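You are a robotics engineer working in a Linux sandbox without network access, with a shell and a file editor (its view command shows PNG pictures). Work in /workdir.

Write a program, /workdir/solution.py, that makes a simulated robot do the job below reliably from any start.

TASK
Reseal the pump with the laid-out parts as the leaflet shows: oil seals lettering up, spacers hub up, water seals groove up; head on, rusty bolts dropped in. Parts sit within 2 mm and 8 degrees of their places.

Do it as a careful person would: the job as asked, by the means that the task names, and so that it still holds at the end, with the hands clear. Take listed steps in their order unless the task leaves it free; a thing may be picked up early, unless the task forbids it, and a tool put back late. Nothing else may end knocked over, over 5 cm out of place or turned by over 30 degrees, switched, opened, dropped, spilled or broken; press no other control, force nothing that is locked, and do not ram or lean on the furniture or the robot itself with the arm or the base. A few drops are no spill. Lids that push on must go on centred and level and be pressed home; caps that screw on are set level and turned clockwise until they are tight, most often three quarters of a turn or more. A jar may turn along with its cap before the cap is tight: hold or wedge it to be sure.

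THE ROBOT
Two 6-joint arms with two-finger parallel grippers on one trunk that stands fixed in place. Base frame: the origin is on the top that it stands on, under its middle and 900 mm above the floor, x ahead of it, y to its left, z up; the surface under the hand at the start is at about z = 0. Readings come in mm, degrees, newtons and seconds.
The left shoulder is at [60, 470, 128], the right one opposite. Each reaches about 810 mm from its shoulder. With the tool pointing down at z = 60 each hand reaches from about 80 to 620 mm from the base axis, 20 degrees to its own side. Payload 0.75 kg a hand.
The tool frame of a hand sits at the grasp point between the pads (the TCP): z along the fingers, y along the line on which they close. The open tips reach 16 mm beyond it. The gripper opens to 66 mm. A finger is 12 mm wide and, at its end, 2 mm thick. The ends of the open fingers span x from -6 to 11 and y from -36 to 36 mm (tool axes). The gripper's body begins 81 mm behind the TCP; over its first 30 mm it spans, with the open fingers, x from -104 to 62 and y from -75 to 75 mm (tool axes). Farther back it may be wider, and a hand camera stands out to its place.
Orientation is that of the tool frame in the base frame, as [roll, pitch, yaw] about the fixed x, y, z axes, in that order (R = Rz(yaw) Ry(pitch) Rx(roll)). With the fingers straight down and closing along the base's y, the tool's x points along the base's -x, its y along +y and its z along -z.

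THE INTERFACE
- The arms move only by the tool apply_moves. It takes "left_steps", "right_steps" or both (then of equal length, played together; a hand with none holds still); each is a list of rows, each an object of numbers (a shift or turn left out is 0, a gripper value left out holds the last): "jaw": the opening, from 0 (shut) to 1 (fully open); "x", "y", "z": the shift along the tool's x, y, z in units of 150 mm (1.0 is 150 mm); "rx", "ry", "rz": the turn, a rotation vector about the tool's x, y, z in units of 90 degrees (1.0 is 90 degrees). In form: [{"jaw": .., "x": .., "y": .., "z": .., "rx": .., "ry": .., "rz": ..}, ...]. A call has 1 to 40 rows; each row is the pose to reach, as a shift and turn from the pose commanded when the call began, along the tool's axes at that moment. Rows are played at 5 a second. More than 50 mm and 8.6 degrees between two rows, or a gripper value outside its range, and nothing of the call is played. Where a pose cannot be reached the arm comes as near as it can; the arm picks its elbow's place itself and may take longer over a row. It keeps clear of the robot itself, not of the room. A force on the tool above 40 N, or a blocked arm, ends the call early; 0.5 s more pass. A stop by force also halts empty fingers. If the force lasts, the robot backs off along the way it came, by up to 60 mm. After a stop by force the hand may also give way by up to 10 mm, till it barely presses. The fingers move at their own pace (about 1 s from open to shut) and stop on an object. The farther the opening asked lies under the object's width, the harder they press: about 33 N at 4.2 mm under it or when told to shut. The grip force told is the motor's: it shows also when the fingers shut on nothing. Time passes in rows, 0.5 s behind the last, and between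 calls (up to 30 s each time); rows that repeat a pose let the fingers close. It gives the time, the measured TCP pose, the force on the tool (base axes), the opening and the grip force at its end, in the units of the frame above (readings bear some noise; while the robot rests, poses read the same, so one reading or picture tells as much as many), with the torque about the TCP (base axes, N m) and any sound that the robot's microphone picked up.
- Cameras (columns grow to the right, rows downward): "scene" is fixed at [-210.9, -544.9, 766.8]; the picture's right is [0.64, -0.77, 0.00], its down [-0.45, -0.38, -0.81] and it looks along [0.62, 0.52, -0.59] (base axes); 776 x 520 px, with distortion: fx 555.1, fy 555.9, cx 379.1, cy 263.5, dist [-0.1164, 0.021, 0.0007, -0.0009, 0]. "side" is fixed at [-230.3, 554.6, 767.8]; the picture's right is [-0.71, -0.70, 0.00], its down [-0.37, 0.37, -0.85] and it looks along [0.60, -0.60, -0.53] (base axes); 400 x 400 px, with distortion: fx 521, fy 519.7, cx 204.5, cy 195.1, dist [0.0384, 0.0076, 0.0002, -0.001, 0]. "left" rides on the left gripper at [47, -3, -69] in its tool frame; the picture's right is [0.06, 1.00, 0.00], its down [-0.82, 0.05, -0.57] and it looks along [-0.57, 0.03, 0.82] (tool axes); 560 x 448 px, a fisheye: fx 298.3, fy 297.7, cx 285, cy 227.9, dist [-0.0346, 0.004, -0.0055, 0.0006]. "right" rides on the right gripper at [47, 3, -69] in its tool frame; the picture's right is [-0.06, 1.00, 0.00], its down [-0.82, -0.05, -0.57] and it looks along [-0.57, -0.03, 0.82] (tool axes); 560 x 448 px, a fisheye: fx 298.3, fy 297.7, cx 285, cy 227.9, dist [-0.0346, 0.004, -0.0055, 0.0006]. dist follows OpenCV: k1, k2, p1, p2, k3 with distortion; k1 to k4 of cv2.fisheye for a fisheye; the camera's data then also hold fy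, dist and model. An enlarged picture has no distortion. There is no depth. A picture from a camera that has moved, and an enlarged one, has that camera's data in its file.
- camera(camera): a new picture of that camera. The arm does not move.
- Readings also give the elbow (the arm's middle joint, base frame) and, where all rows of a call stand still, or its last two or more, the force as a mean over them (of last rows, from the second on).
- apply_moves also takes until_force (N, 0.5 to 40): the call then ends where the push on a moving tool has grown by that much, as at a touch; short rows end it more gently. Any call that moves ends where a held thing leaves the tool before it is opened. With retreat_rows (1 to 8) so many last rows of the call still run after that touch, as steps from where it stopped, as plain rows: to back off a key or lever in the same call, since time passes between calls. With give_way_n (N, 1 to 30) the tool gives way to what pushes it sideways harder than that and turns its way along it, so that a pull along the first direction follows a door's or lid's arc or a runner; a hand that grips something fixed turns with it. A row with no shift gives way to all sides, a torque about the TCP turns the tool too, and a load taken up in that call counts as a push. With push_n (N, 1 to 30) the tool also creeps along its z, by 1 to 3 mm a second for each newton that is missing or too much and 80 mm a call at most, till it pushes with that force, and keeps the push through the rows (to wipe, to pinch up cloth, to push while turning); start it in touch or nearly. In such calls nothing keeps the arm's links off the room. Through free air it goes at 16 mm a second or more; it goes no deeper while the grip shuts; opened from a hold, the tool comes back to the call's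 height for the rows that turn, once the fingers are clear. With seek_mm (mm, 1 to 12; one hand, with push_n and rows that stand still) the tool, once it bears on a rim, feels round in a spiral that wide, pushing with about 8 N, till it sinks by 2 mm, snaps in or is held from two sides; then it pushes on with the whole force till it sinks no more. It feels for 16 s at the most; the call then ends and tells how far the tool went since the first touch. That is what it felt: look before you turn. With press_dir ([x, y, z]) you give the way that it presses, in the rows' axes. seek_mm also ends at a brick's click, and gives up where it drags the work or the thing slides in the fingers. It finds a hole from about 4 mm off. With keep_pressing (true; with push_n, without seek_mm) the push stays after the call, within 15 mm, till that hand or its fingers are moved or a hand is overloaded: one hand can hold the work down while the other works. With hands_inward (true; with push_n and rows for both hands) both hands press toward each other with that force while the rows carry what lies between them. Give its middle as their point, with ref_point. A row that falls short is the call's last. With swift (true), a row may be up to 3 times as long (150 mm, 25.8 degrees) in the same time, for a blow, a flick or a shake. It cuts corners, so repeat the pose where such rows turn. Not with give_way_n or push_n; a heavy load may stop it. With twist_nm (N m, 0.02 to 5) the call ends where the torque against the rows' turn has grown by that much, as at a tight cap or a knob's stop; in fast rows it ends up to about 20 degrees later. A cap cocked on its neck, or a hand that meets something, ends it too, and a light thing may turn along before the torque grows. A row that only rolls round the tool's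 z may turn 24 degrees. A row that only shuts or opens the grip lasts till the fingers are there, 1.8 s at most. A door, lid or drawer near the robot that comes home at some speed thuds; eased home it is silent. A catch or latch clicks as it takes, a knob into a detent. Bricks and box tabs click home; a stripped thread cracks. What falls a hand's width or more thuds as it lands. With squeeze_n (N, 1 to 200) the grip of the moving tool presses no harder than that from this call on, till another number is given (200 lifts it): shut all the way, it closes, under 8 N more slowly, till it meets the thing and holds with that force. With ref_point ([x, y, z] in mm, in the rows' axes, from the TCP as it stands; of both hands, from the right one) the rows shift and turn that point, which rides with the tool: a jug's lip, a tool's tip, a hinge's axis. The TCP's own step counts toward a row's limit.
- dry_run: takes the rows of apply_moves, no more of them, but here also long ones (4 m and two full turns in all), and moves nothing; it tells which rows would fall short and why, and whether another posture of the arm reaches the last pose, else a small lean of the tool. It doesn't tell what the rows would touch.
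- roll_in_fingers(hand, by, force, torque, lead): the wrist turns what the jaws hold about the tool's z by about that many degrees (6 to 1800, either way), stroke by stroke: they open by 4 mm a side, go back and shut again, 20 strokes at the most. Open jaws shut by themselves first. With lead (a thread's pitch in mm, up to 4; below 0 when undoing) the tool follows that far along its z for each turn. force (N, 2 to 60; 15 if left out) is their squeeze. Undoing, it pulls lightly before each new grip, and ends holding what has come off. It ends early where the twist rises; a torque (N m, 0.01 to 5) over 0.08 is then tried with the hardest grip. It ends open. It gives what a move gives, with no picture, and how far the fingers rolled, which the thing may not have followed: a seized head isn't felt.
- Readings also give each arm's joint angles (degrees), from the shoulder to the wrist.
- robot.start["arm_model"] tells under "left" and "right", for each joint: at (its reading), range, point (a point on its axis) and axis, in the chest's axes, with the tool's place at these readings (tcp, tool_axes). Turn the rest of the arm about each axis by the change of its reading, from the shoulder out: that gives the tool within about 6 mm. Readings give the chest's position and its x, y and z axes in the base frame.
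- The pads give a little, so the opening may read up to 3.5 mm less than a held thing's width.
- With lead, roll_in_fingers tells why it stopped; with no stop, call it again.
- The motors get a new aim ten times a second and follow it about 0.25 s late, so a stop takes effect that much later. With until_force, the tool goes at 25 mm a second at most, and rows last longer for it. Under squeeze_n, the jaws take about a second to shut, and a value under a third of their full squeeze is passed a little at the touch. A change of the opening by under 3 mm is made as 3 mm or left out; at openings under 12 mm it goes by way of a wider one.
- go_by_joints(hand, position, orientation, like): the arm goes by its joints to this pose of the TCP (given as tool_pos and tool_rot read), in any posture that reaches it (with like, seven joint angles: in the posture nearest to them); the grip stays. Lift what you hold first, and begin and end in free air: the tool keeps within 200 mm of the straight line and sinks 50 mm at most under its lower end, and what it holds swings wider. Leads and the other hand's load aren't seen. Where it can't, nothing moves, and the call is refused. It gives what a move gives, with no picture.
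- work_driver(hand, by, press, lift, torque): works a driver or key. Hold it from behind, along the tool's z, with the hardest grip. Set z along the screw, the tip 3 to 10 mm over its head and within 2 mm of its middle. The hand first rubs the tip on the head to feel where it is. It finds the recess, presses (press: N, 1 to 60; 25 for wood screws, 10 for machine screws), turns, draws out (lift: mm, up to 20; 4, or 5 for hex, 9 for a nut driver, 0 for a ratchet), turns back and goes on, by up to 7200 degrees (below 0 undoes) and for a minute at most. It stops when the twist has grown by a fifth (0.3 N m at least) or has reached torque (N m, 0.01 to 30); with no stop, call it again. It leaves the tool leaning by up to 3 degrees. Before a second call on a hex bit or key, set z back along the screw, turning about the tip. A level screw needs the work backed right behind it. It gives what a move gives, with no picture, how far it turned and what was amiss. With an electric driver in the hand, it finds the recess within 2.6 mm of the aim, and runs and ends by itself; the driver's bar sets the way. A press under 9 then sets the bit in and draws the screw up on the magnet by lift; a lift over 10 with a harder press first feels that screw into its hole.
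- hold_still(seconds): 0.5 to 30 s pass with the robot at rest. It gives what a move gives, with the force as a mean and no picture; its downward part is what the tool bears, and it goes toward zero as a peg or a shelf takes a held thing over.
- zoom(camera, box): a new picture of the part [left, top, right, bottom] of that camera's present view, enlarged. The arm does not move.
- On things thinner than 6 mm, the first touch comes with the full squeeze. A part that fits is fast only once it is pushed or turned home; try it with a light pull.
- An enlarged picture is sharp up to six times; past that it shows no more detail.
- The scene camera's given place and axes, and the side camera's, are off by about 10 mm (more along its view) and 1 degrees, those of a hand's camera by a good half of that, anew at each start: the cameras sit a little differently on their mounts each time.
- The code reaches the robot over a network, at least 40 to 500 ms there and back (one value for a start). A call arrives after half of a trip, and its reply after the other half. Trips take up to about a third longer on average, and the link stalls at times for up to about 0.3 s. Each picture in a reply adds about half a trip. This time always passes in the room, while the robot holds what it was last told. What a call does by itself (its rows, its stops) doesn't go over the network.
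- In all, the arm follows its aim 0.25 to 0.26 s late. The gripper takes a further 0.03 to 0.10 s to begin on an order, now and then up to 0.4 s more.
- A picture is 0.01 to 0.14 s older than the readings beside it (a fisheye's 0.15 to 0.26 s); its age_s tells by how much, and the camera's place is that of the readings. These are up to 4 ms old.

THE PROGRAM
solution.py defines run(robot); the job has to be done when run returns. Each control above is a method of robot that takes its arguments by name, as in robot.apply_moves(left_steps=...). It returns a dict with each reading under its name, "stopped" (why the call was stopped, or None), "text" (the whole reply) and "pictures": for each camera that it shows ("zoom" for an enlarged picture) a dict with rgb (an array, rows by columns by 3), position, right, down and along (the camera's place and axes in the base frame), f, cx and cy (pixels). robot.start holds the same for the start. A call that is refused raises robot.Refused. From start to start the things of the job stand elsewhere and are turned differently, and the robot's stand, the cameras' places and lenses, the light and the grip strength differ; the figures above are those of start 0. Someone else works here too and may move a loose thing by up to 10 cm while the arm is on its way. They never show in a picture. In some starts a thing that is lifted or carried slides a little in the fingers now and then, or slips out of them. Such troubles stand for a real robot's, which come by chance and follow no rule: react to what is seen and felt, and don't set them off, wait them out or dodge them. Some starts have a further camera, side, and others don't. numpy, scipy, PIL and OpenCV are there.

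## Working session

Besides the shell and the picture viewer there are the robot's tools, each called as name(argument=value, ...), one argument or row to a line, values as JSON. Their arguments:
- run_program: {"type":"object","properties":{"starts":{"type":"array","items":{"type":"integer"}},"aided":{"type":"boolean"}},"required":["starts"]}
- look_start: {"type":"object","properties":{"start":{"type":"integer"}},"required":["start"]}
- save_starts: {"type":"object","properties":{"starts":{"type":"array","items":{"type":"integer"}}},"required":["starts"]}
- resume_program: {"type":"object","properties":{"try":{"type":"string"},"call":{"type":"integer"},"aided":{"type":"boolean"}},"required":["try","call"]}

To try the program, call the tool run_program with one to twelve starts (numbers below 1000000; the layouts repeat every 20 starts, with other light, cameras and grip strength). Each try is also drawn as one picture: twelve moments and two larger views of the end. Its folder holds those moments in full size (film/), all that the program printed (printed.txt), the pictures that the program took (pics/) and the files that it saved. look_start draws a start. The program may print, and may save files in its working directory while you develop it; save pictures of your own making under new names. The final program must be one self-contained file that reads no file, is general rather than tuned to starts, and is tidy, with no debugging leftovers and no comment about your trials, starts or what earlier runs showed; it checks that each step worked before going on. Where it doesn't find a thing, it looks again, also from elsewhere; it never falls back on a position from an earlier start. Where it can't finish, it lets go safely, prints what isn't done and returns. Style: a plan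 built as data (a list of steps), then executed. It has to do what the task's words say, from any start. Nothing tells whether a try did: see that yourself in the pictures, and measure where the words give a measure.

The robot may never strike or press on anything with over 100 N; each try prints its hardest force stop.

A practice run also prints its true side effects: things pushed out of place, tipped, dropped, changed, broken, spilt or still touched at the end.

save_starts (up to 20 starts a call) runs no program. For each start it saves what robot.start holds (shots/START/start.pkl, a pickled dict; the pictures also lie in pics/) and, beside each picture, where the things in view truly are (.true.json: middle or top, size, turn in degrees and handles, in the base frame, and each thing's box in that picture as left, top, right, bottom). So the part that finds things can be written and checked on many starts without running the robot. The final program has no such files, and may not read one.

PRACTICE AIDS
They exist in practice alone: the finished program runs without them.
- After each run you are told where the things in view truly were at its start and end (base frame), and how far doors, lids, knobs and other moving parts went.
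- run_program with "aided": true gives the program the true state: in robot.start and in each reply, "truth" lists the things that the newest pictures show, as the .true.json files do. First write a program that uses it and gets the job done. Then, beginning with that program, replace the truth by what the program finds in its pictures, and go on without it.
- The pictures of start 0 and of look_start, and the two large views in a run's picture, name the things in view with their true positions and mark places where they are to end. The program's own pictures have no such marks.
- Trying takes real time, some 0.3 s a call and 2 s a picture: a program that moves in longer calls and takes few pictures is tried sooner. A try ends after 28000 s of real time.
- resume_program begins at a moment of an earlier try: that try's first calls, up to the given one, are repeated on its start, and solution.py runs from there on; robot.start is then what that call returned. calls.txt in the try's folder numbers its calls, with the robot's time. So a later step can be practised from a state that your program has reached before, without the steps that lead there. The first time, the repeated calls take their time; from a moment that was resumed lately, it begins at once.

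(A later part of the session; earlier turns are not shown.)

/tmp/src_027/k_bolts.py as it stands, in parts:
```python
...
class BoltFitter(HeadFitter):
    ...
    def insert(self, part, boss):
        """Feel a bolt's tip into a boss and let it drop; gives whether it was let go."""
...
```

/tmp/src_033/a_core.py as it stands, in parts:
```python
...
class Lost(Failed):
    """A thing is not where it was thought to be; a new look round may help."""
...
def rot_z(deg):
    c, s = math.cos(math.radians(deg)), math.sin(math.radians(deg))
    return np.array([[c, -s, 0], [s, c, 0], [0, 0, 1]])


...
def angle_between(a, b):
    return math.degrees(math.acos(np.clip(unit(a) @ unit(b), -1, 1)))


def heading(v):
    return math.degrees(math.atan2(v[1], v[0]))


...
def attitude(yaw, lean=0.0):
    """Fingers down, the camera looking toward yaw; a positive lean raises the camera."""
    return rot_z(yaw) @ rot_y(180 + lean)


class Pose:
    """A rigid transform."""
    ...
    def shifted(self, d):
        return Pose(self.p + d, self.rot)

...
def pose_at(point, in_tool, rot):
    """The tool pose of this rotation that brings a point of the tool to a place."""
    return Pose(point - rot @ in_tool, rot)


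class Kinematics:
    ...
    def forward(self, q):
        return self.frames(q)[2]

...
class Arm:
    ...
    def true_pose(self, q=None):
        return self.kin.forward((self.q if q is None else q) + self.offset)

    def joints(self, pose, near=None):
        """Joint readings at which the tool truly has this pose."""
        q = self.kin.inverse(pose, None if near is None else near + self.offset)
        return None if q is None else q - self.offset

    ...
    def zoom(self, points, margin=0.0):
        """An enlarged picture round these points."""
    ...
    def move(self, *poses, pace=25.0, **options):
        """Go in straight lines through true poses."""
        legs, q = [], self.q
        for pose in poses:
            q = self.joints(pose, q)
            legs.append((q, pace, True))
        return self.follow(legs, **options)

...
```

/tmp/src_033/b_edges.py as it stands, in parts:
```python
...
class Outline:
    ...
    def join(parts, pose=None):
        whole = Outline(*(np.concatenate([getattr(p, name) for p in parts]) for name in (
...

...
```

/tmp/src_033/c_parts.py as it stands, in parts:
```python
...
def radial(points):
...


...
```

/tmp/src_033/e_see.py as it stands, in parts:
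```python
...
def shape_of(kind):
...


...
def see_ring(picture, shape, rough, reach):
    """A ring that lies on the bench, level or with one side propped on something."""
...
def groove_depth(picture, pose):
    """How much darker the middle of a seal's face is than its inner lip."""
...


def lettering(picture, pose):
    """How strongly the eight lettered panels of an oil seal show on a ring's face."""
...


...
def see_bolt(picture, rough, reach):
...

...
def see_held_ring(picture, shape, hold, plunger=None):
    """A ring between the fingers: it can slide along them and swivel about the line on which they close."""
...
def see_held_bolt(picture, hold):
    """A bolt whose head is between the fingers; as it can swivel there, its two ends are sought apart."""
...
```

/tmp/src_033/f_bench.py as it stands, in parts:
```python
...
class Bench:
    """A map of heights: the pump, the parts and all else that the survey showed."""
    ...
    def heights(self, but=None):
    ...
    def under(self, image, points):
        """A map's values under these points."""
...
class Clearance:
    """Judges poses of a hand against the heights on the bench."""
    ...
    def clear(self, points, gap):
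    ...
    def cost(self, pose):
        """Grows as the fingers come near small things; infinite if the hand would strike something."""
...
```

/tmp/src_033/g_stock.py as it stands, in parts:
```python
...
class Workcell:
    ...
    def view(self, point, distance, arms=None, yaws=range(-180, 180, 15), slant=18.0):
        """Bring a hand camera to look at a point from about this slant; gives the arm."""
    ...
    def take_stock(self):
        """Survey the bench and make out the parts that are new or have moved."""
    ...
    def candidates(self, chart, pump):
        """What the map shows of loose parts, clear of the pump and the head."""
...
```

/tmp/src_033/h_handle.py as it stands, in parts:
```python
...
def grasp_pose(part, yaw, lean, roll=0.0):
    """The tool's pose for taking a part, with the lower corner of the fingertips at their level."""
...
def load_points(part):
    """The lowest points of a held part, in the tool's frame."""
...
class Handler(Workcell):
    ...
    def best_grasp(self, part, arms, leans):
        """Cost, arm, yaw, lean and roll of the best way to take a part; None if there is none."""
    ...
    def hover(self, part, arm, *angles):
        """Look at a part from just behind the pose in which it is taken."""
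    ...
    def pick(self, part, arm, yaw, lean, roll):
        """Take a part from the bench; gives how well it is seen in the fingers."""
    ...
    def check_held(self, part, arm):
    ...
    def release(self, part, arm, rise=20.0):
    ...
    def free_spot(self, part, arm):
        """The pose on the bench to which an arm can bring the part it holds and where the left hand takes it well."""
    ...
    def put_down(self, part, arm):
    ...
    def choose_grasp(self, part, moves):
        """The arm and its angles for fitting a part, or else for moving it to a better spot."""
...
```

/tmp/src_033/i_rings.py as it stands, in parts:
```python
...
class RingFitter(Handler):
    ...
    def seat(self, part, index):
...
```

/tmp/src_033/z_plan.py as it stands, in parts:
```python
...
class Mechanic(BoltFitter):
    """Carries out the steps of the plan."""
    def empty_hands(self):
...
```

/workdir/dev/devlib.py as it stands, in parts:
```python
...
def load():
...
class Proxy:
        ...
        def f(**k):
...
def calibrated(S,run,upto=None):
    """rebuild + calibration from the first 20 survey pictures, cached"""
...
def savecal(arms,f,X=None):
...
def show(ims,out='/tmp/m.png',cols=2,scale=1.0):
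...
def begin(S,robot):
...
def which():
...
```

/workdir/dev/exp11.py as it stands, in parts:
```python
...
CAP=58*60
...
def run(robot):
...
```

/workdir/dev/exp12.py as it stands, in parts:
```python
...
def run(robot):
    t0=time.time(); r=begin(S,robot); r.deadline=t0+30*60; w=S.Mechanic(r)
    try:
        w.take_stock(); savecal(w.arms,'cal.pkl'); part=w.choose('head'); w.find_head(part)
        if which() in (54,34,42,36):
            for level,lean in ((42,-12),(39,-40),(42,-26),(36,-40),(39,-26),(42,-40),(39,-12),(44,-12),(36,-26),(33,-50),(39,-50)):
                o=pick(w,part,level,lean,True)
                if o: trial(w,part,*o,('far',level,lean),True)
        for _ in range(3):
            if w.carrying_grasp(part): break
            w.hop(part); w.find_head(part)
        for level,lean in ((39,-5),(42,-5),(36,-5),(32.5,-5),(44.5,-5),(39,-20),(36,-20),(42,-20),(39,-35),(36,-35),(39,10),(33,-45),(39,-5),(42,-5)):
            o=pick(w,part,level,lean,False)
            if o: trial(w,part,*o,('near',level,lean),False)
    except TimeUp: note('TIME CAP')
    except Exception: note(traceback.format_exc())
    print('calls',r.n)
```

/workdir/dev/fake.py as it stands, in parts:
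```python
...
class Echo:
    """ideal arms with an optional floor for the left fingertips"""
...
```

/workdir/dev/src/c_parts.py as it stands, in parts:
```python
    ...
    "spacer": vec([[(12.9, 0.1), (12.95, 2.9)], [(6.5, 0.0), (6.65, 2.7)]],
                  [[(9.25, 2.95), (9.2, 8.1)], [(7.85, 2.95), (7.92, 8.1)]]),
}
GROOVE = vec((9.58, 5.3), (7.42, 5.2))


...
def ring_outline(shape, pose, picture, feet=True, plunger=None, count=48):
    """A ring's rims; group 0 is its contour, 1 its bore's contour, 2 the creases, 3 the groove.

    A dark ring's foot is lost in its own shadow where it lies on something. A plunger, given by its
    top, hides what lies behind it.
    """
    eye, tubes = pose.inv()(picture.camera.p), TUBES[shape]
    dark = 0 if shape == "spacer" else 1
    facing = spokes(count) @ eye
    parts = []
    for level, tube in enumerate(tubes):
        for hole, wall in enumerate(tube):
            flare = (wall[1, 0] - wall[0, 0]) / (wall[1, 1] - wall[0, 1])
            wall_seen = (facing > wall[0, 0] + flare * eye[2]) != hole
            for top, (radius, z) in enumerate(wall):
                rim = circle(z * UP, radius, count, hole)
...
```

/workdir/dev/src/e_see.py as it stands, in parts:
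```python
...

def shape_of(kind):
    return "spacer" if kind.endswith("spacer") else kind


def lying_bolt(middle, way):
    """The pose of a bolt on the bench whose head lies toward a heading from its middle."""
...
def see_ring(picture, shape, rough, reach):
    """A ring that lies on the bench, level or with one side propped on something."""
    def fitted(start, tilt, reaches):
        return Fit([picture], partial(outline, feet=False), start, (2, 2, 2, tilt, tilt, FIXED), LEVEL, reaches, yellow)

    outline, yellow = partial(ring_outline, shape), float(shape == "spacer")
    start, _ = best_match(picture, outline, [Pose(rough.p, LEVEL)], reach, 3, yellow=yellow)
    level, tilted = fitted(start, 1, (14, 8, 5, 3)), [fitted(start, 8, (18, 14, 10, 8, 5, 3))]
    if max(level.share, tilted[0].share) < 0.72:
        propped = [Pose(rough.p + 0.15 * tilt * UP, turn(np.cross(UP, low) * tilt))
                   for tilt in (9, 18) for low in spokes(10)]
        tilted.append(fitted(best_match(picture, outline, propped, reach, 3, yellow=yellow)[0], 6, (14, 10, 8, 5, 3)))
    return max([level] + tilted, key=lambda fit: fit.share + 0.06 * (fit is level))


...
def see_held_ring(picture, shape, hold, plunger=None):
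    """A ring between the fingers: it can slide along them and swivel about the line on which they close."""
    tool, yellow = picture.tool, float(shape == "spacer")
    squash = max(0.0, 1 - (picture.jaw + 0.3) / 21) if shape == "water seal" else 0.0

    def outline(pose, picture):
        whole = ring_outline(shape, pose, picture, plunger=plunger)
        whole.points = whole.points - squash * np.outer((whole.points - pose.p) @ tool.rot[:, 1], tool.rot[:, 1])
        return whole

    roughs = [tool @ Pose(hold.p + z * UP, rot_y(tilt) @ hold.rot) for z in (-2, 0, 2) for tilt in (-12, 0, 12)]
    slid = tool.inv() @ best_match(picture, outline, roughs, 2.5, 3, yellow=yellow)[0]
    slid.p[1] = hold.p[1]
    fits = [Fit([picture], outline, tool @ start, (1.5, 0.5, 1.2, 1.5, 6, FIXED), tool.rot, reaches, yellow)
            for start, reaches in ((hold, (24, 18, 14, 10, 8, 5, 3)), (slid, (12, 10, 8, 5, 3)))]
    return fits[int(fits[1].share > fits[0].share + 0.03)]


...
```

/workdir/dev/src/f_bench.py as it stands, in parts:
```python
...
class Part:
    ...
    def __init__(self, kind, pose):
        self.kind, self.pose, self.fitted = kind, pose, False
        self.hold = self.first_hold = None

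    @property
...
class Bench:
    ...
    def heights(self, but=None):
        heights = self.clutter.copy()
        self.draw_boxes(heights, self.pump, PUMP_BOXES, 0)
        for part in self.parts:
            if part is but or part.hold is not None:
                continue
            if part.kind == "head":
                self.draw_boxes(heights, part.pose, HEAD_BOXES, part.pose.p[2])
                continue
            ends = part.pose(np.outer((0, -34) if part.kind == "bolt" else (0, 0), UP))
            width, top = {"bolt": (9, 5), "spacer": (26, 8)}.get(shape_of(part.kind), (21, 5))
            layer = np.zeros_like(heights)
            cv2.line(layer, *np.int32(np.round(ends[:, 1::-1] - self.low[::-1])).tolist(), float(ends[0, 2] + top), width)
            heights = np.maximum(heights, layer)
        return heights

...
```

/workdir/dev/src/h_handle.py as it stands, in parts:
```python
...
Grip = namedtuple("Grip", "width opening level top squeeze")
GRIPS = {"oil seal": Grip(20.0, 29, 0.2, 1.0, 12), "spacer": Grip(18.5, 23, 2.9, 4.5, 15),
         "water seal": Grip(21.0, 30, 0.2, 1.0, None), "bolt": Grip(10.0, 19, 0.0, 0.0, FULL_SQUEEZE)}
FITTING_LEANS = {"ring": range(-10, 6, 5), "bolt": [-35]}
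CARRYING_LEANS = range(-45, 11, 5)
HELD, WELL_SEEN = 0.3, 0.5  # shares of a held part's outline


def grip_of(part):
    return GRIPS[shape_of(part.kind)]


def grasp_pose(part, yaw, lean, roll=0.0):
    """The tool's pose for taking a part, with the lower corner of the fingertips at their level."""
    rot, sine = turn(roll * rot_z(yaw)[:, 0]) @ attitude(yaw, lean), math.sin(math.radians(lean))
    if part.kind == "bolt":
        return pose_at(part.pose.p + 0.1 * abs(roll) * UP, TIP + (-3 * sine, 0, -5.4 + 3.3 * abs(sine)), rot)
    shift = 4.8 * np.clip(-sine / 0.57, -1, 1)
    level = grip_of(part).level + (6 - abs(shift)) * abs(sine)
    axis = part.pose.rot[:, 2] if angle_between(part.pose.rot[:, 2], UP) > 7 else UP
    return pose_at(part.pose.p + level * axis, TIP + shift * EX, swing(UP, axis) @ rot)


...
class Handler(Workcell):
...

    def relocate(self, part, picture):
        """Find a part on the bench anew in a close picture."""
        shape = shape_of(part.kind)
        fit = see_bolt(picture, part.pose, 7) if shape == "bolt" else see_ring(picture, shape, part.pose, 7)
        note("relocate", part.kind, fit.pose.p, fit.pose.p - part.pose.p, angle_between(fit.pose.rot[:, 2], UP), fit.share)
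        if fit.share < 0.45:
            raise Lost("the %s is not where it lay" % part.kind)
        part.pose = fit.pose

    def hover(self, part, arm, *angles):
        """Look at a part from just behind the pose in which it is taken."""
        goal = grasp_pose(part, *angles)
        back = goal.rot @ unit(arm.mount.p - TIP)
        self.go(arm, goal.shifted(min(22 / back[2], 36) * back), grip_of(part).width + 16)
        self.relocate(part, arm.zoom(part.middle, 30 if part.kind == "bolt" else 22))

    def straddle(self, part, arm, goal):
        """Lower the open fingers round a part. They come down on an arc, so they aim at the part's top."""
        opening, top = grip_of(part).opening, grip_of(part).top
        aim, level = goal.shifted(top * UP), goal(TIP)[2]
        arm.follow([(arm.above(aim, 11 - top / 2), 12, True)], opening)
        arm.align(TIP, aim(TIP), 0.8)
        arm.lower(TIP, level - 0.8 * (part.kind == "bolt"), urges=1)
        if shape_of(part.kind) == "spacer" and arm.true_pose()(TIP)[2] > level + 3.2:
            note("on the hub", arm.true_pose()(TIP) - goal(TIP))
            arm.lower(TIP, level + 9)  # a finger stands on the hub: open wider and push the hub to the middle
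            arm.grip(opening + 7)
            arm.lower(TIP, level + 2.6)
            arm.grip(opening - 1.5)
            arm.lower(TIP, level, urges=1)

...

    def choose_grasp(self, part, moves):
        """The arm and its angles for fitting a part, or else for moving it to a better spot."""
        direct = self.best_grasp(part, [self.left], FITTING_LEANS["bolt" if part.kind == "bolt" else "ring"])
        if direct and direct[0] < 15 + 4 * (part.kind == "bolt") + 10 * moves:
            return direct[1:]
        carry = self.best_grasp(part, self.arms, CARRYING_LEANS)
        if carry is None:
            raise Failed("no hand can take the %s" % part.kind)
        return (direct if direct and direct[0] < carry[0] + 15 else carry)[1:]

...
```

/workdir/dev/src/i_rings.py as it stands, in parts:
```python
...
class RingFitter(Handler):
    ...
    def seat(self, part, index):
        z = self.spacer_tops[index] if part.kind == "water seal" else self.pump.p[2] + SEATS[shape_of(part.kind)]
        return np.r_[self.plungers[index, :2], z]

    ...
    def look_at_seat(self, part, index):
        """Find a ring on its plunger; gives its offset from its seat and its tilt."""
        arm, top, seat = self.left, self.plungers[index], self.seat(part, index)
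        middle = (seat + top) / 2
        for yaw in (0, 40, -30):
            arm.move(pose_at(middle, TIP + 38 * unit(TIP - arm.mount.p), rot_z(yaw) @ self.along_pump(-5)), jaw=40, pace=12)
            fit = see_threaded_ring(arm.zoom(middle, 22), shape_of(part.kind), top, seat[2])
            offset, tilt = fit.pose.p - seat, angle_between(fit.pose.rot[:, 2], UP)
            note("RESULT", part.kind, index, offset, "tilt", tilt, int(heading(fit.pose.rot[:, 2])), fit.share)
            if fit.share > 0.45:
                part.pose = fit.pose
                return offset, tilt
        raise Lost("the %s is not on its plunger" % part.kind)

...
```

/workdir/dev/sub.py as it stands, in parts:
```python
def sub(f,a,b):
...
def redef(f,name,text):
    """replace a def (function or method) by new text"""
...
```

```bash
cd /workdir; cat > /tmp/g48.py <<'E'
import sys; sys.path.insert(0,'/workdir/dev')
from devlib import *
S=load(); S.note=lambda *a: None
from sol import *
L,arms,P=calibrated(S,'033_start48',140)
sv=[p for p in P if p.dist is not None and 93<p.n<137]; print(len(sv))
chart=Map(sv,2)
w=S.Mechanic.__new__(S.Mechanic); w.left,w.right=w.arms=[arms['left'],arms['right']]; w.level=-1; w.parts=[]
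pump=Pose((396.1,275.7,81),np.eye(3)); w.pump=pump
w.parts=w.candidates(chart,pump)
for p in w.parts:
    if p.kind=='seal': p.kind='oil seal'
    print(p.kind,p.middle,heading(p.pose.rot[:,0]))
w.bench=Bench(chart,pump,w.parts)
pickle.dump((w.bench.clutter,w.bench.low),open('/tmp/b48.pkl','wb'))
part=min(w.parts,key=lambda p:radial(p.middle-vec(620,70,0)))
c=Clearance(w.bench,29,part)
for arm in w.arms:
    print(arm.hand,radial(part.middle-arm.kin.shoulder))
    for lean in (-30,-35,-40,-45,-50):
        row=[]
        for yaw in range(-90,91,10):
            pose=grasp_pose(part,yaw,lean); q=arm.joints(pose)
            if q is None: continue
            row.append('%d:E%.0f/W%.0f/%s%s'%(yaw,q[ELBOW],q[WRIST],'b' if not c.clear(pose(BODY),5) else '', '%.0f'%c.cost(pose)))
        print(lean,' '.join(row))
H=w.bench.heights(); show([np.dstack([np.clip(H*4,0,255)]*3)[::-1,::-1],np.clip(128*np.exp(chart.colour),0,255)[::-1,::-1]],cols=2,scale=0.7)
E
python /tmp/g48.py
```

```text
20
head [512.5 108.5  23. ] -87.0
oil seal [ 348. -107.    2.] 0.0
oil seal [315. -46.   2.] 0.0
oil seal [269.  51.   2.] 0.0
oil seal [ 403. -125.    2.] 0.0
oil seal [617.  72.   2.] 0.0
oil seal [339.  15.   2.] 0.0
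oil seal [325.  12.   2.] 0.0
spacer [405. 107.   2.] 0.0
spacer [272. 124.   2.] 0.0
spacer [562. 190.   2.] 0.0
bolt [497.   21.    3.1] 12.000000000000002
bolt [332.  113.    3.1] 0.0
bolt [277.   86.    3.1] 180.0
bolt [224.  113.    3.1] -90.00000000000001
bolt [226.   20.    3.1] -96.0
left 684.6404969033018
-30 -60:E31/W62/binf -50:E38/W56/binf -40:E40/W54/binf -30:E40/W54/binf -20:E37/W57/binf -10:E30/W63/binf
-35 -70:E34/W60/binf -60:E43/W52/binf -50:E48/W46/binf -40:E51/W43/binf -30:E51/W43/binf -20:E48/W46/binf -10:E42/W53/binf 0:E32/W62/binf
-40 -80:E29/W65/binf -70:E44/W53/binf -60:E52/W43/binf -50:E57/W36/binf -40:E59/W33/binf -30:E59/W33/binf -20:E56/W37/binf -10:E51/W45/binf 0:E42/W54/binf 10:E26/W68/binf
-45 -80:E38/W60/binf -70:E51/W47/binf -60:E59/W37/binf -50:E63/W28/binf -40:E66/W23/binf -30:E65/W24/binf -20:E63/W29/binf -10:E58/W38/binf 0:E49/W49/binf 10:E36/W62/binf
-50 -90:E16/W74/binf -80:E44/W56/binf -70:E56/W44/binf -60:E64/W32/binf -50:E69/W22/binf -40:E71/W15/binf -30:E71/W15/binf -20:E68/W23/binf -10:E63/W34/binf 0:E55/W45/binf 10:E42/W58/binf
right 777.1129969315916
-30 
-35 
-40 
-45 
-50 
```

View /tmp/m.png

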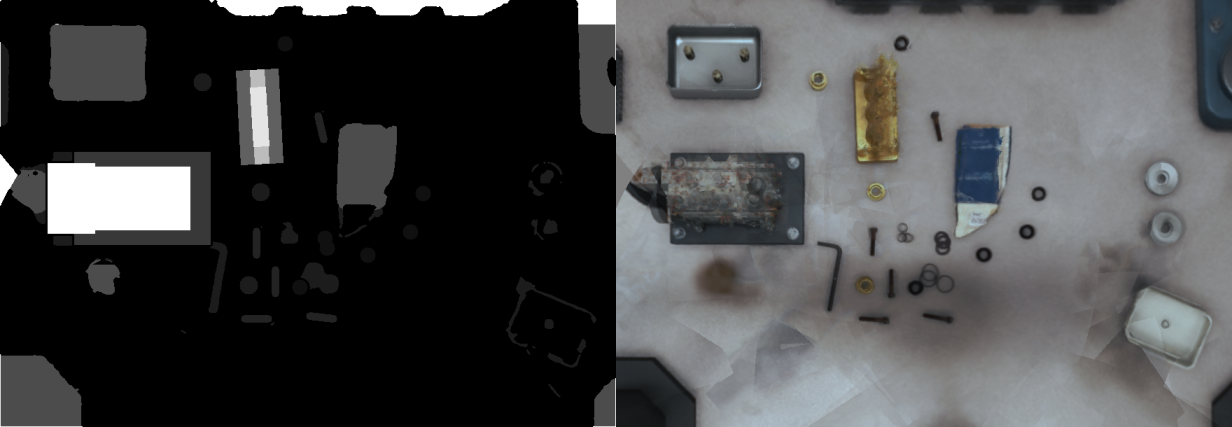

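```bash
cd /workdir; nproc; cat > /tmp/benches.py <<'E'
import sys; sys.path.insert(0,'/workdir/dev')
from devlib import *
import re
from multiprocessing import Pool
S=load(); S.note=lambda *a: None
from sol import *
def one(run):
    L,arms,P=calibrated(S,run,62)
    sv=[p for p in P if p.dist is not None][:20]
    txt=open(f'/workdir/runs/{run}/out.txt').read()
    m=re.findall(r'\] pump \[([^\]]*)\] (\S+)',txt)[1]; pump=Pose(np.array(m[0].split(),float),rot_z(float(m[1])))
    st=[l for l in txt.split('\n') if '] stock' in l][0]
    named=[(k,np.array(v.split(),float)) for k,v in re.findall(r'\[([a-z ]+) \[([^\]]*)\]\]',st)]
    chart=Map(sv,3)
    w=S.Mechanic.__new__(S.Mechanic); w.left,w.right=w.arms=[arms['left'],arms['right']]; w.level=0; w.parts=[]; w.pump=pump; w.active=w.left
    c=w.candidates(chart,pump)
    for k,v in named:
        p=min(c,key=lambda p:radial(p.middle-v)); p.kind=k; w.parts.append(p)
    w.bench=Bench(chart,pump,w.parts)
    for a in w.arms: a.robot=None; a.reading={k:v for k,v in a.reading.items() if k!='pictures'}
    pickle.dump(w,open('/tmp/w_%d.pkl'%(int(run.split('start')[1])%20),'wb')); return run
runs={}
for d in sorted(glob.glob('/workdir/runs/03[013]_*')+glob.glob('/workdir/runs/02[789]_*')):
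    if os.path.exists(d+'/out.txt') and '] stock' in open(d+'/out.txt').read()[:4000]: runs[int(d.split('start')[1])%20]=os.path.basename(d)
print(runs,len(runs))
with Pool(4) as p: print(p.map(one,list(runs.values())))
E
time python /tmp/benches.py
```

```text
2
{0: '030_start40', 1: '033_start41', 2: '033_start42', 3: '033_start23', 4: '030_start44', 5: '030_start45', 6: '031_start46', 7: '030_start47', 13: '033_start53', 16: '033_start56', 8: '033_start48', 9: '031_start49', 10: '033_start50', 11: '033_start51', 12: '031_start52', 14: '033_start34', 15: '033_start35', 17: '031_start57', 18: '031_start58', 19: '031_start59'} 20
['030_start40', '033_start41', '033_start42', '033_start23', '030_start44', '030_start45', '031_start46', '030_start47', '033_start53', '033_start56', '033_start48', '031_start49', '033_start50', '033_start51', '031_start52', '033_start34', '033_start35', '031_start57', '031_start58', '031_start59']
real	1m14.866s
user	2m16.709s
sys	0m6.070s
```

```bash
cd /workdir; cat > /tmp/moves.py <<'E'
import glob,re,numpy as np
np.set_printoptions(suppress=True,precision=0)
for d in sorted(glob.glob('/workdir/runs/0[23]*/out.txt')):
    T=open(d).read().split('\n'); last=None; stock=None
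    for i,l in enumerate(T):
        if '] stock' in l:
            new=[(k,np.array(v.split(),float)) for k,v in re.findall(r'\[([a-z ]+) \[([^\]]*)\]\]',l)]
            if stock and last and 'not where' in last:
                fresh=[(k,v) for k,v in new if v[2]<40 and all(np.hypot(*(v-u)[:2])>12 for _,u in stock)]
                gone=[(k,v) for k,v in stock if v[2]<40 and all(np.hypot(*(v-u)[:2])>12 for _,u in new)]
                for k,v in fresh:
                    print(d.split('/')[3],k,where,'->',v[:2],'%.0f'%np.hypot(*(v[:2]-where)),'L %.0f R %.0f'%(np.hypot(v[0]-60,v[1]-470),np.hypot(v[0]-60,v[1]+470)))
            stock=new; last=None
        if 'LOST' in l:
            last=l
            m=re.findall(r'\[([^\]]*)\]',T[i-1])
            try: where=(np.array(m[1].split(),float)-np.array(m[2].split(),float))[:2]
            except Exception: where=np.zeros(2)
E
python /tmp/moves.py
```

```text
027_start21 clean spacer [394. 204.] -> [634.  85.] 268 L 691 R 798
027_start22 oil seal [ 225. -145.] -> [158. -90.] 87 L 568 R 393
027_start24 bolt [255.  64.] -> [490. 243.] 296 L 486 R 833
027_start26 scuffed spacer [413.  21.] -> [421.  79.] 59 L 532 R 657
027_start27 head [394. 162.] -> [188. 214.] 212 L 286 R 696
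027_start27 scuffed spacer [394. 162.] -> [207. 285.] 224 L 236 R 769
029_start28 scuffed spacer [562. 190.] -> [636. 159.] 80 L 655 R 853
029_start28 scuffed spacer [415. 171.] -> [645. 150.] 231 L 667 R 852
029_start29 oil seal [463.  71.] -> [496. 133.] 71 L 551 R 744
029_start32 bolt [366. 127.] -> [301. 479.] 358 L 241 R 979
029_start37 oil seal [387. -23.] -> [455. -13.] 69 L 624 R 604
029_start38 oil seal [453.  -2.] -> [460.  16.] 20 L 605 R 630
029_start39 clean spacer [273. -54.] -> [262. -45.] 15 L 553 R 471
029_start39 clean spacer [485.  12.] -> [488.  -1.] 13 L 636 R 635
030_start35 oil seal [395.   9.] -> [436.  36.] 49 L 574 R 631
030_start35 clean spacer [189. -52.] -> [192. -58.] 7 L 544 R 433
030_start38 clean spacer [ 299. -111.] -> [ 304. -103.] 9 L 623 R 441
030_start40 scuffed spacer [163. -50.] -> [158.  13.] 64 L 467 R 493
030_start43 clean spacer [164.  -5.] -> [167. -14.] 10 L 496 R 468
030_start44 oil seal [ 301. -131.] -> [ 307. -217.] 86 L 730 R 353
030_start46 clean spacer [ 222. -142.] -> [ 226. -134.] 9 L 626 R 375
030_start46 clean spacer [ 233. -119.] -> [ 237. -110.] 10 L 606 R 401
031_start41 oil seal [198. -50.] -> [184.  21.] 72 L 466 R 506
031_start52 oil seal [ 264. -182.] -> [ 274. -236.] 55 L 737 R 317
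031_start54 head [177. 112.] -> [562. 162.] 389 L 589 R 808
033_start23 clean spacer [163.  -2.] -> [149.  76.] 79 L 404 R 553
033_start28 water seal [236. -40.] -> [153. -37.] 83 L 515 R 443
033_start41 scuffed spacer [ 463. -284.] -> [ 406. -340.] 80 L 881 R 370
033_start48 oil seal [557.   2.] -> [620.  70.] 93 L 688 R 778
033_start51 oil seal [ 453. -217.] -> [ 389. -219.] 64 L 763 R 414
033_start56 oil seal [ 218. -160.] -> [175. -82.] 89 L 563 R 405
```

```bash
cd /workdir; cat > /tmp/nog.py <<'E'
import sys; sys.path.insert(0,'/workdir/dev')
from devlib import *
from multiprocessing import Pool
S=load(); S.note=lambda *a: None
from sol import *
def one(i):
    w=pickle.load(open('/tmp/w_%d.pkl'%i,'rb')); rng=np.random.default_rng(i); out=[]
    for part in w.parts:
        if part.kind=='head': continue
        room=w.bench.room(part); home=part.pose
        for _ in range(3):
            for _ in range(50):
                d=rot_z(rng.uniform(0,360))[:,0]*rng.uniform(50,100)
                pts=np.array([home(z*UP)+d for z in ((0,-17,-34) if part.kind=='bolt' else (0,))])
                if w.bench.under(room,pts).min()>(12 if part.kind=='bolt' else 20): break
            else: continue
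            part.pose=home.shifted(d)
            try: w.choose_grasp(part,0); ok=1
            except Failed: ok=0
            out.append((i,part.kind,ok,part.pose.p.copy(),part.pose.rot.copy(),w.parts.index(part)))
        part.pose=home
    return out
with Pool(2) as p: R=sum(p.map(one,range(20)),[])
pickle.dump(R,open('/tmp/nog.pkl','wb'))
for k in ('seal','spacer','bolt'):
    r=[x for x in R if x[1].endswith(k)]; print(k,len(r),'no grasp',sum(1-x[2] for x in r))
for x in R:
    if not x[2]: print(x[0],x[1],x[3][:2],'L %.0f R %.0f'%(np.hypot(x[3][0]-60,x[3][1]-470),np.hypot(x[3][0]-60,x[3][1]+470)),'%.0f'%heading(x[4][:,2]))
E
time python /tmp/nog.py
```

```text
seal 357 no grasp 2
spacer 180 no grasp 0
bolt 300 no grasp 5
6 bolt [469.41 -95.51] L 698 R 555 -6
7 bolt [548.46 -35.44] L 703 R 654 24
8 oil seal [622.97  44.22] L 706 R 762 0
8 oil seal [552.76  54.2 ] L 645 R 719 0
8 bolt [556.43  62.96] L 642 R 728 12
8 bolt [591.97  65.97] L 668 R 755 12
10 bolt [ 474.44 -127.41] L 727 R 538 -6
real	0m37.873s
user	1m5.845s
sys	0m0.558s
```

```bash
cd /workdir; cat > /tmp/e1.py <<'E'
import sys; sys.path.insert(0,'/workdir/dev')
from sub import *
sub('c_parts','''                  [[(9.25, 2.95), (9.2, 8.1)], [(7.85, 2.95), (7.92, 8.1)]]),
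''','''                  [[(9.25, 2.95), (9.2, 8.1)], [(7.85, 2.95), (7.92, 8.1)]]),
    "upturned spacer": vec([[(12.95, 5.2), (12.9, 8.0)], [(6.65, 5.4), (6.5, 8.1)]],
                           [[(9.2, 0.0), (9.25, 5.15)], [(7.92, 0.0), (7.85, 5.15)]]),
''')
sub('c_parts','dark = 0 if shape == "spacer" else 1','dark = int(shape.endswith("seal"))')
sub('e_see','''partial(ring_outline, shape), float(shape == "spacer")
    start''','''partial(ring_outline, shape), float(shape.endswith("spacer"))
    start''')
sub('e_see','tool, yellow = picture.tool, float(shape == "spacer")','tool, yellow = picture.tool, float(shape.endswith("spacer"))')
E
python /tmp/e1.py; cat > /tmp/up.py <<'E'
import sys; sys.path.insert(0,'/workdir/dev')
from devlib import *
import re
from multiprocessing import Pool
S=load(); S.note=lambda *a: None
from sol import *
def one(run):
    L,arms,P=calibrated(S,run,420); P={p.n:p for p in P}; out=[]
    for l in open(f'/workdir/runs/{run}/out.txt'):
        m=re.match(r'\[(\d+)\] relocate \w+ spacer \[([^\]]*)\] \[([^\]]*)\]',l)
        if m and int(m[1]) in P:
            p=P[int(m[1])]; rough=np.array(m[2].split(),float)-np.array(m[3].split(),float); rough[2]=0
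            a,b=(see_ring(p,s,Pose(rough,LEVEL),7) for s in ('spacer','upturned spacer'))
            out.append('%s %s slant %.0f  %.2f  %.2f z %.1f %.1f tilt %.0f %.0f'%(run,m[1],angle_between(p.camera.p-rough,UP),a.share,b.share,a.pose.p[2],b.pose.p[2],angle_between(a.pose.rot[:,2],UP),angle_between(b.pose.rot[:,2],UP)))
    return out
with Pool(2) as p:
    for o in p.map(one,[os.path.basename(d) for d in sorted(glob.glob('/workdir/runs/033_*'))]): print('\n'.join(o))
E
time python /tmp/up.py
```

```text
033_start23 152 slant 25  0.87  0.53 z -1.4 -2.8 tilt 0 1
033_start23 167 slant 30  0.91  0.51 z -2.7 -2.0 tilt 0 0
033_start23 194 slant 44  0.81  0.39 z -3.2 -0.0 tilt 0 9
033_start23 207 slant 29  0.01  0.02 z 0.2 -0.1 tilt 0 0
033_start23 251 slant 30  0.86  0.59 z -1.3 -1.8 tilt 0 0
033_start23 272 slant 25  0.86  0.43 z -2.1 -2.6 tilt 1 1
033_start23 285 slant 29  0.88  0.53 z -1.7 -2.5 tilt 0 0
033_start28 266 slant 39  0.47  0.41 z 0.3 -1.1 tilt 2 0
033_start28 287 slant 29  0.86  0.47 z -0.4 -1.6 tilt 0 0
033_start28 313 slant 28  0.79  0.48 z -1.4 -3.5 tilt 0 1
033_start34 149 slant 68  0.57  0.27 z 1.5 -0.8 tilt 0 1
033_start34 164 slant 27  0.79  0.66 z 1.9 -2.9 tilt 0 0
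033_start34 183 slant 27  0.81  0.49 z 1.7 -0.5 tilt 0 0
033_start34 208 slant 45  0.85  0.57 z 1.9 -3.2 tilt 0 2
033_start34 223 slant 28  0.84  0.47 z 1.9 -0.5 tilt 0 0
033_start35 164 slant 25  0.85  0.59 z 1.2 -3.5 tilt 0 6
033_start35 183 slant 35  0.86  0.57 z 1.6 -2.7 tilt 7 7
033_start35 212 slant 28  0.85  0.49 z 1.3 -0.6 tilt 1 0
033_start35 226 slant 24  0.85  0.51 z -0.5 -2.2 tilt 1 0
033_start35 280 slant 29  0.41  0.84 z 3.4 0.9 tilt 1 0
033_start35 290 slant 29  0.40  0.85 z 3.5 1.0 tilt 1 0
033_start35 300 slant 19  0.41  0.82 z 2.5 -0.2 tilt 0 0
033_start35 315 slant 60  0.38  0.78 z 2.8 2.4 tilt 15 1
033_start35 359 slant 59  0.25  0.78 z 0.3 2.3 tilt 0 1
033_start35 403 slant 60  0.33  0.76 z 1.8 2.4 tilt 5 1
033_start36 172 slant 24  0.83  0.59 z 0.2 -0.2 tilt 0 0
033_start36 189 slant 28  0.92  0.51 z 0.2 -1.6 tilt 0 0
033_start36 209 slant 28  0.84  0.55 z -1.4 -3.2 tilt 0 1
033_start36 232 slant 24  0.89  0.66 z 1.8 -2.9 tilt 6 6
033_start36 245 slant 29  0.84  0.55 z 0.4 -3.0 tilt 0 3
033_start41 197 slant 28  0.00  0.01 z 0.4 -0.0 tilt 0 0
033_start41 241 slant 38  0.84  0.48 z 0.5 1.1 tilt 0 1
033_start41 258 slant 27  0.85  0.62 z 0.2 -1.3 tilt 0 0
033_start41 278 slant 37  0.85  0.52 z 1.7 -2.0 tilt 0 0
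033_start41 297 slant 57  0.76  0.44 z 1.1 2.0 tilt 0 18
033_start41 311 slant 33  0.86  0.60 z 1.6 -3.1 tilt 0 0
033_start42 177 slant 26  0.87  0.64 z 2.3 -2.5 tilt 0 1
033_start42 189 slant 26  0.87  0.59 z 1.3 -0.6 tilt 0 0
033_start42 208 slant 27  0.83  0.61 z 3.2 -1.2 tilt 0 0
033_start42 229 slant 26  0.82  0.64 z 2.7 -2.1 tilt 0 0
033_start42 242 slant 27  0.87  0.51 z 1.1 -0.6 tilt 0 0
033_start48 181 slant 38  0.84  0.43 z -3.0 -0.2 tilt 0 1
033_start48 207 slant 27  0.91  0.49 z -0.0 -1.4 tilt 0 0
033_start48 228 slant 27  0.85  0.50 z -1.1 -2.0 tilt 0 0
033_start50 234 slant 34  0.89  0.55 z 0.3 -3.4 tilt 0 4
033_start50 259 slant 30  0.90  0.59 z 0.1 -3.1 tilt 0 4
033_start50 281 slant 29  0.87  0.51 z 0.4 -1.5 tilt 0 0
033_start50 295 slant 24  0.90  0.58 z -0.2 -2.0 tilt 0 0
033_start51 226 slant 46  0.83  0.50 z 2.3 -2.2 tilt 0 1
033_start51 239 slant 26  0.89  0.52 z 0.3 -1.7 tilt 1 0
033_start51 261 slant 35  0.85  0.58 z 2.0 -2.5 tilt 0 1
033_start51 281 slant 35  0.85  0.46 z 1.5 -0.7 tilt 0 0
033_start53 173 slant 30  0.84  0.48 z -0.8 -0.8 tilt 0 0
033_start53 192 slant 31  0.82  0.69 z 1.5 -3.5 tilt 6 4
033_start53 218 slant 30  0.91  0.53 z -0.9 1.0 tilt 0 1
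033_start53 232 slant 30  0.91  0.50 z 0.3 -1.1 tilt 0 0
033_start56 201 slant 26  0.82  0.53 z 0.9 -1.1 tilt 0 0
033_start56 216 slant 28  0.89  0.54 z 1.3 -0.6 tilt 0 0
033_start56 272 slant 26  0.32  0.78 z 1.8 0.4 tilt 0 0
033_start56 316 slant 26  0.36  0.76 z 3.4 -0.1 tilt 13 0
033_start56 360 slant 26  0.37  0.78 z 1.2 0.2 tilt 4 0
033_start56 365 slant 30  0.85  0.44 z -0.4 -1.4 tilt 0 0
033_start56 393 slant 26  0.89  0.65 z 1.8 -2.9 tilt 7 7
033_start56 410 slant 29  0.84  0.55 z 0.8 -2.5 tilt 0 3
real	0m25.409s
user	0m41.623s
sys	0m0.985s
```

```bash
cd /workdir; cat > /tmp/e2.py <<'E'
import sys; sys.path.insert(0,'/workdir/dev')
from sub import *
sub('c_parts','''    "upturned spacer": vec([[(12.95, 5.2), (12.9, 8.0)], [(6.65, 5.4), (6.5, 8.1)]],
                           [[(9.2, 0.0), (9.25, 5.15)], [(7.92, 0.0), (7.85, 5.15)]]),
}
''','''}
TUBES.update({"upturned " + shape: tubes[:, :, ::-1] * (1, -1) + (0, tubes[..., 1].max())
              for shape, tubes in TUBES.items()})
''')
sub('e_see','''def shape_of(kind):
    return "spacer" if kind.endswith("spacer") else kind


''','')
sub('e_see','/ 21) if shape == "water seal" else','/ 21) if shape.endswith("water seal") else')
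sub('f_bench','''        self.kind, self.pose, self.fitted = kind, pose, False
        self.hold = self.first_hold = None
''','''        self.kind, self.pose = kind, pose
        self.fitted = self.upturned = False
        self.hold = self.first_hold = None

    @property
    def shape(self):
        return "upturned " * self.upturned + ("spacer" if self.kind.endswith("spacer") else self.kind)
''')
sub('f_bench','''.get(shape_of(part.kind), (21, 5))''','''.get(part.kind.split()[-1], (21, 5))''')
sub('h_handle','''    return GRIPS[shape_of(part.kind)]''','''    return GRIPS.get(part.shape) or GRIPS[part.kind]''')
sub('h_handle','''"spacer": Grip(18.5, 23, 2.9, 4.5, 15),
         "water seal": Grip(21.0, 30, 0.2, 1.0, None), "bolt": Grip(10.0, 19, 0.0, 0.0, FULL_SQUEEZE)}
FITTING_LEANS = {"ring": range(-10, 6, 5), "bolt": [-35]}
CARRYING_LEANS = range(-45, 11, 5)
''','''"water seal": Grip(21.0, 30, 0.2, 1.0, None),
         "spacer": Grip(18.5, 23, 2.9, 4.5, 15), "upturned spacer": Grip(25.9, 35, 0.2, 5.0, 12),
         "bolt": Grip(10.0, 19, 0.0, 0.0, FULL_SQUEEZE)}
FITTING_LEANS = {"ring": range(-10, 6, 5), "bolt": [-35]}
CARRYING_LEANS = range(-45, 11, 5)
TURNING_LEANS = (-45, 37)  # a ring that is taken at the one stands on its edge at the other
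ROLL_PRESS, ROLL_WAY = 4.0, 15.0
''')
redef('h_handle','relocate','''
    def relocate(self, part, picture):
        """Find a part on the bench anew in a close picture; a spacer's outline tells which way up it is."""
        if part.kind.endswith("spacer"):
            fit, other = (see_ring(picture, shape, part.pose, 7) for shape in ("spacer", "upturned spacer"))
            part.upturned = other.share > max(fit.share + 0.15, 0.55)
            fit = other if part.upturned else fit
        elif part.kind == "bolt":
            fit = see_bolt(picture, part.pose, 7)
        else:
            fit = see_ring(picture, part.shape, part.pose, 7)
        note("relocate", part.kind, fit.pose.p, fit.pose.p - part.pose.p, angle_between(fit.pose.rot[:, 2], UP), fit.share, part.upturned)
        if fit.share < 0.45:
            raise Lost("the %s is not where it lay" % part.kind)
        part.pose = fit.pose
''')
sub('h_handle','if shape_of(part.kind) == "spacer" and arm','if part.shape == "spacer" and arm')
sub('h_handle','''        shape = shape_of(part.kind)
        fit = see_held_bolt(picture, part.hold) if shape == "bolt" else see_held_ring(picture, shape, part.hold, plunger)
''','''        if part.kind == "bolt":
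            fit = see_held_bolt(picture, part.hold)
        else:
            fit = see_held_ring(picture, part.shape, part.hold, plunger)
''')
sub('h_handle','''    def choose_grasp(self, part, moves):''','''    def turn_over(self, part, arm):
        """Stand a held ring on its edge and draw it over the bench: it swivels in the fingers and tips over."""
        radius, z = TUBES[part.shape][0, 0].mean(0)
        middle = part.hold(z * UP)
        part.hold = pose_at(radius * UP, middle, attitude(0, TURNING_LEANS[1])).inv()
        laid = self.free_spot(part, arm)
        standing, way = laid @ part.hold.inv(), ROLL_WAY * laid.rot[:, 0]
        self.go(arm, standing.shifted(12 * UP - way), load=load_points(part))
        self.check_held(part, arm)
        arm.lower(middle, laid.p[2] + radius - 6, 2, rest=2)
        lower = arm.true_pose()(middle)[2] - ROLL_PRESS - standing(middle)[2]
        note("on edge", laid.p, heading(way), heading(laid.p - arm.kin.shoulder), arm.true_pose()(middle) - standing(middle) + way, arm.jaw, arm.q, arm.reading[arm.hand + "_ft_force"])
        peek(arm, middle)
        arm.move(standing.shifted(lower * UP - way), standing.shifted(lower * UP + way), pace=2, rest=2)
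        note("rolled", (arm.true_pose()(middle) - standing(middle)) @ laid.rot, arm.jaw, arm.reading[arm.hand + "_ft_force"])
        peek(arm, middle)
        part.pose = Pose(np.r_[arm.true_pose()(middle)[:2], laid.p[2]], LEVEL)
        part.upturned = not part.upturned
        self.release(part, arm)

    def choose_grasp(self, part, moves):''')
sub('i_rings','SEATS[shape_of(part.kind)]','SEATS[part.shape]')
sub('i_rings','shape_of(part.kind), top, seat[2])','part.shape, top, seat[2])')
E
python /tmp/e2.py; grep -n "shape_of" dev/src/*
cat > dev/exp13.py <<'E'
import sys; sys.path.insert(0,'/workdir/dev')
from devlib import *
import traceback
S=load()
from sol import *
note=lambda *a: S.note(*a)
def peek(arm,middle): arm.zoom(arm.true_pose()(middle),24)
S.peek=peek
def look(w,part):
    p=w.view(part.middle,125).zoom(part.middle,26)
    base=part.shape.replace('upturned ','')
    fits=[see_ring(p,s,part.pose,14) for s in (base,'upturned '+base)]
    fit=max(fits,key=lambda f:f.share)
    note('LOOK',part.kind,part.upturned,fit.pose.p-part.pose.p,[f.share for f in fits],'tilt',angle_between(fit.pose.rot[:,2],UP),'groove',groove_depth(p,fit.pose),'letters',lettering(p,fit.pose))
    if base=='spacer': part.upturned=fits[1].share>fits[0].share
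    part.pose=fit.pose
    return fit.share
def flip(w,part):
    for _ in range(3):
        g=w.best_grasp(part,w.arms,TURNING_LEANS[:1]); turning=bool(g)
        g=g or w.best_grasp(part,w.arms,CARRYING_LEANS)
        note('GRASP',part.kind,part.upturned,g[0],g[1].hand,g[2:])
        w.hover(part,*g[1:])
        keep=S.GRIPS['spacer']
        if turning and part.shape=='spacer': S.GRIPS['spacer']=Grip(25.9,35,0.2,1,12)
        try:
            share=w.pick(part,*g[1:])
            if share>=HELD and turning: w.turn_over(part,g[1]); return look(w,part)
            if share>=HELD: w.put_down(part,g[1])
        finally: S.GRIPS['spacer']=keep
def run(robot):
    t0=time.time(); r=begin(S,robot); r.deadline=t0+22*60; w=S.Mechanic(r); k=which()
    S.ROLL_PRESS=(3,5)[k%2]
    if k%3==2:
        S.GRIPS['oil seal']=S.GRIPS['oil seal']._replace(squeeze=8); S.GRIPS['upturned spacer']=S.GRIPS['upturned spacer']._replace(squeeze=8)
    try:
        w.take_stock(); savecal(w.arms,'cal.pkl')
        for rnd in range(2):
            for kind in ('oil seal','clean spacer','water seal'):
                ps=[p for p in w.parts if p.kind==kind and not p.fitted]
                part=min(ps,key=lambda p:(w.best_grasp(p,w.arms,TURNING_LEANS[:1]) or (99,))[0])
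                try:
                    for _ in range(2): flip(w,part)
                except Failed as e: note('FAILED',repr(e)); w.empty_hands()
                part.fitted=True
    except TimeUp: note('TIME CAP')
    except Exception: note(traceback.format_exc())
    print('calls',r.n)
E
cat > /tmp/dry.py <<'E'
import sys; sys.path.insert(0,'/workdir/dev')
from devlib import *
from fake import Echo
S=load(); from sol import *
S.peek=lambda *a:None
for i in range(0,20,2):
    w=pickle.load(open('/tmp/w_%d.pkl'%i,'rb'))
    for p in w.parts: p.upturned=False
    for a in w.arms: a.command=a.kin.forward(a.q)
    r=Echo(S,w); r.held=20
    for a in w.arms: a.robot=r
    w.left.other,w.right.other=w.right,w.left
    S.note=lambda *a: print('[%d]'%r.n,*map(fmt,a))
    print([round((w.best_grasp(p,w.arms,[-45]) or (99,))[0]) for p in w.parts if p.kind[-4:] in('seal','acer')])
    part=min([p for p in w.parts if p.kind=='oil seal'],key=lambda p:(w.best_grasp(p,w.arms,[-45]) or (99,))[0])
    g=w.best_grasp(part,w.arms,[-45]); arm=g[1]; pose=grasp_pose(part,*g[2:]); w.go(arm,pose.shifted(20*UP),0); part.hold=pose.inv()@part.pose
    t=time.time(); w.turn_over(part,arm); print(i,arm.hand,'%.1f s'%(time.time()-t))
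E
python /tmp/dry.py
```

```text
[6, 6, 18, 7, 99, 8, 7, 5, 10]
[3] on edge [166. -48.   0.] 30.00 -78.42 [ -1.79   6.47 -13.84] 20 [66.91 42.13 76.67 36.65 66.57 77.82] [3.90 -1.40 1.80]
[4] rolled [ 16.41   0.4  -11.76] 20 [3.90 -1.40 1.80]
0 left 0.3 s
[7, 8, 5, 10, 5, 50, 9, 5, 5]
[4] on edge [178. -48.   0.] 30.00 -77.16 [ -4.03   6.   -13.95] 20 [65.18 43.46 75.57 38.09 67.43 78.53] [4.70 -1.60 2.10]
[5] rolled [ 16.43   0.39 -11.77] 20 [4.70 -1.60 2.10]
2 left 0.3 s
[15, 13, 7, 5, 99, 17, 22, 8, 6]
[3] on edge [178. -48.   0.] 30.00 -77.18 [ -1.9    6.37 -13.78] 20 [63.85 42.51 75.57 41.37 66.66 78.97] [2.60 -1.30 1.80]
[4] rolled [ 16.43   0.4  -11.63] 20 [2.60 -1.30 1.80]
4 left 0.2 s
[5, 7, 11, 7, 6, 25, 5, 6, 5]
[3] on edge [166. -48.   0.] 30.00 -78.44 [ -4.33   6.06 -13.92] 20 [65.16 41.87 77.93 39.66 67.13 75.1 ] [5.70 -1.10 3.90]
[4] rolled [ 16.42   0.4  -11.85] 20 [5.70 -1.10 3.90]
6 left 0.2 s
[5, 6, 14, 18, 7, 16, 5, 6, 6]
[3] on edge [238. -36.   0.] 30.00 -70.62 [ -2.65   6.07 -14.23] 20 [58.33 46.25 68.71 36.06 75.65 71.95] [3.10 -1.40 0.80]
[4] rolled [ 16.45   0.77 -24.82] 20 [3.10 -1.40 0.80]
8 left 0.3 s
[9, 11, 36, 11, 5, 5, 7, 6]
[3] on edge [166. -48.   0.] 30.00 -78.44 [ -1.77   6.44 -13.71] 20 [64.93 41.85 77.56 42.05 65.03 79.38] [3.80 -0.70 2.00]
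[4] rolled [ 16.42   0.41 -11.64] 20 [3.80 -0.70 2.00]
10 left 0.2 s
[5, 6, 9, 12, 5, 8, 9, 7, 5]
[5] on edge [406.  60.   0.] -150.00 56.85 [ -1.52  -6.4  -15.99] 20 [  64.55   47.46   67.59  -35.6    39.09 -130.23] [6.80 10.90 -2.90]
[6] rolled [ 15.28  -1.74 -12.35] 20 [6.80 10.90 -2.90]
12 right 0.3 s
[6, 5, 7, 6, 9, 5, 8, 5, 5]
[4] on edge [166. -48.   0.] 30.00 -78.45 [ -4.31   6.03 -13.85] 20 [66.39 42.44 76.97 38.1  66.35 78.21] [5.20 -2.10 2.40]
[5] rolled [ 16.41   0.4  -11.76] 20 [5.20 -2.10 2.40]
14 left 0.3 s
[5, 7, 5, 5, 6, 5, 5, 5, 10]
[3] on edge [274. 120.   0.] 180.00 -58.53 [ -3.05   7.32 -10.8 ] 20 [ 75.52  20.05 116.94 -50.64  45.76 -69.09] [5.80 -1.80 1.90]
[4] rolled [ 16.03  -1.09 -11.2 ] 20 [5.80 -1.80 1.90]
16 left 0.3 s
[18, 10, 8, 6, 10, 7, 5, 9, 5]
[4] on edge [202. -48.   0.] 30.00 -74.68 [ -4.68   5.6  -13.96] 20 [62.58 45.31 71.73 39.42 68.19 76.34] [6.50 -1.60 3.90]
[5] rolled [ 16.48  -0.17 -20.04] 20 [6.50 -1.60 3.90]
18 left 0.2 s
```

```bash
cd /workdir; sed -i 's/ROLL_PRESS, ROLL_WAY = 4.0, 15.0/ROLL_PRESS, ROLL_WAY = 4.0, 18.0/' dev/src/h_handle.py; sed -i 's/r.deadline=t0+22\*60/r.deadline=t0+17*60/' dev/exp13.py; cp dev/exp13.py solution.py
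```

```text
(no output)
```

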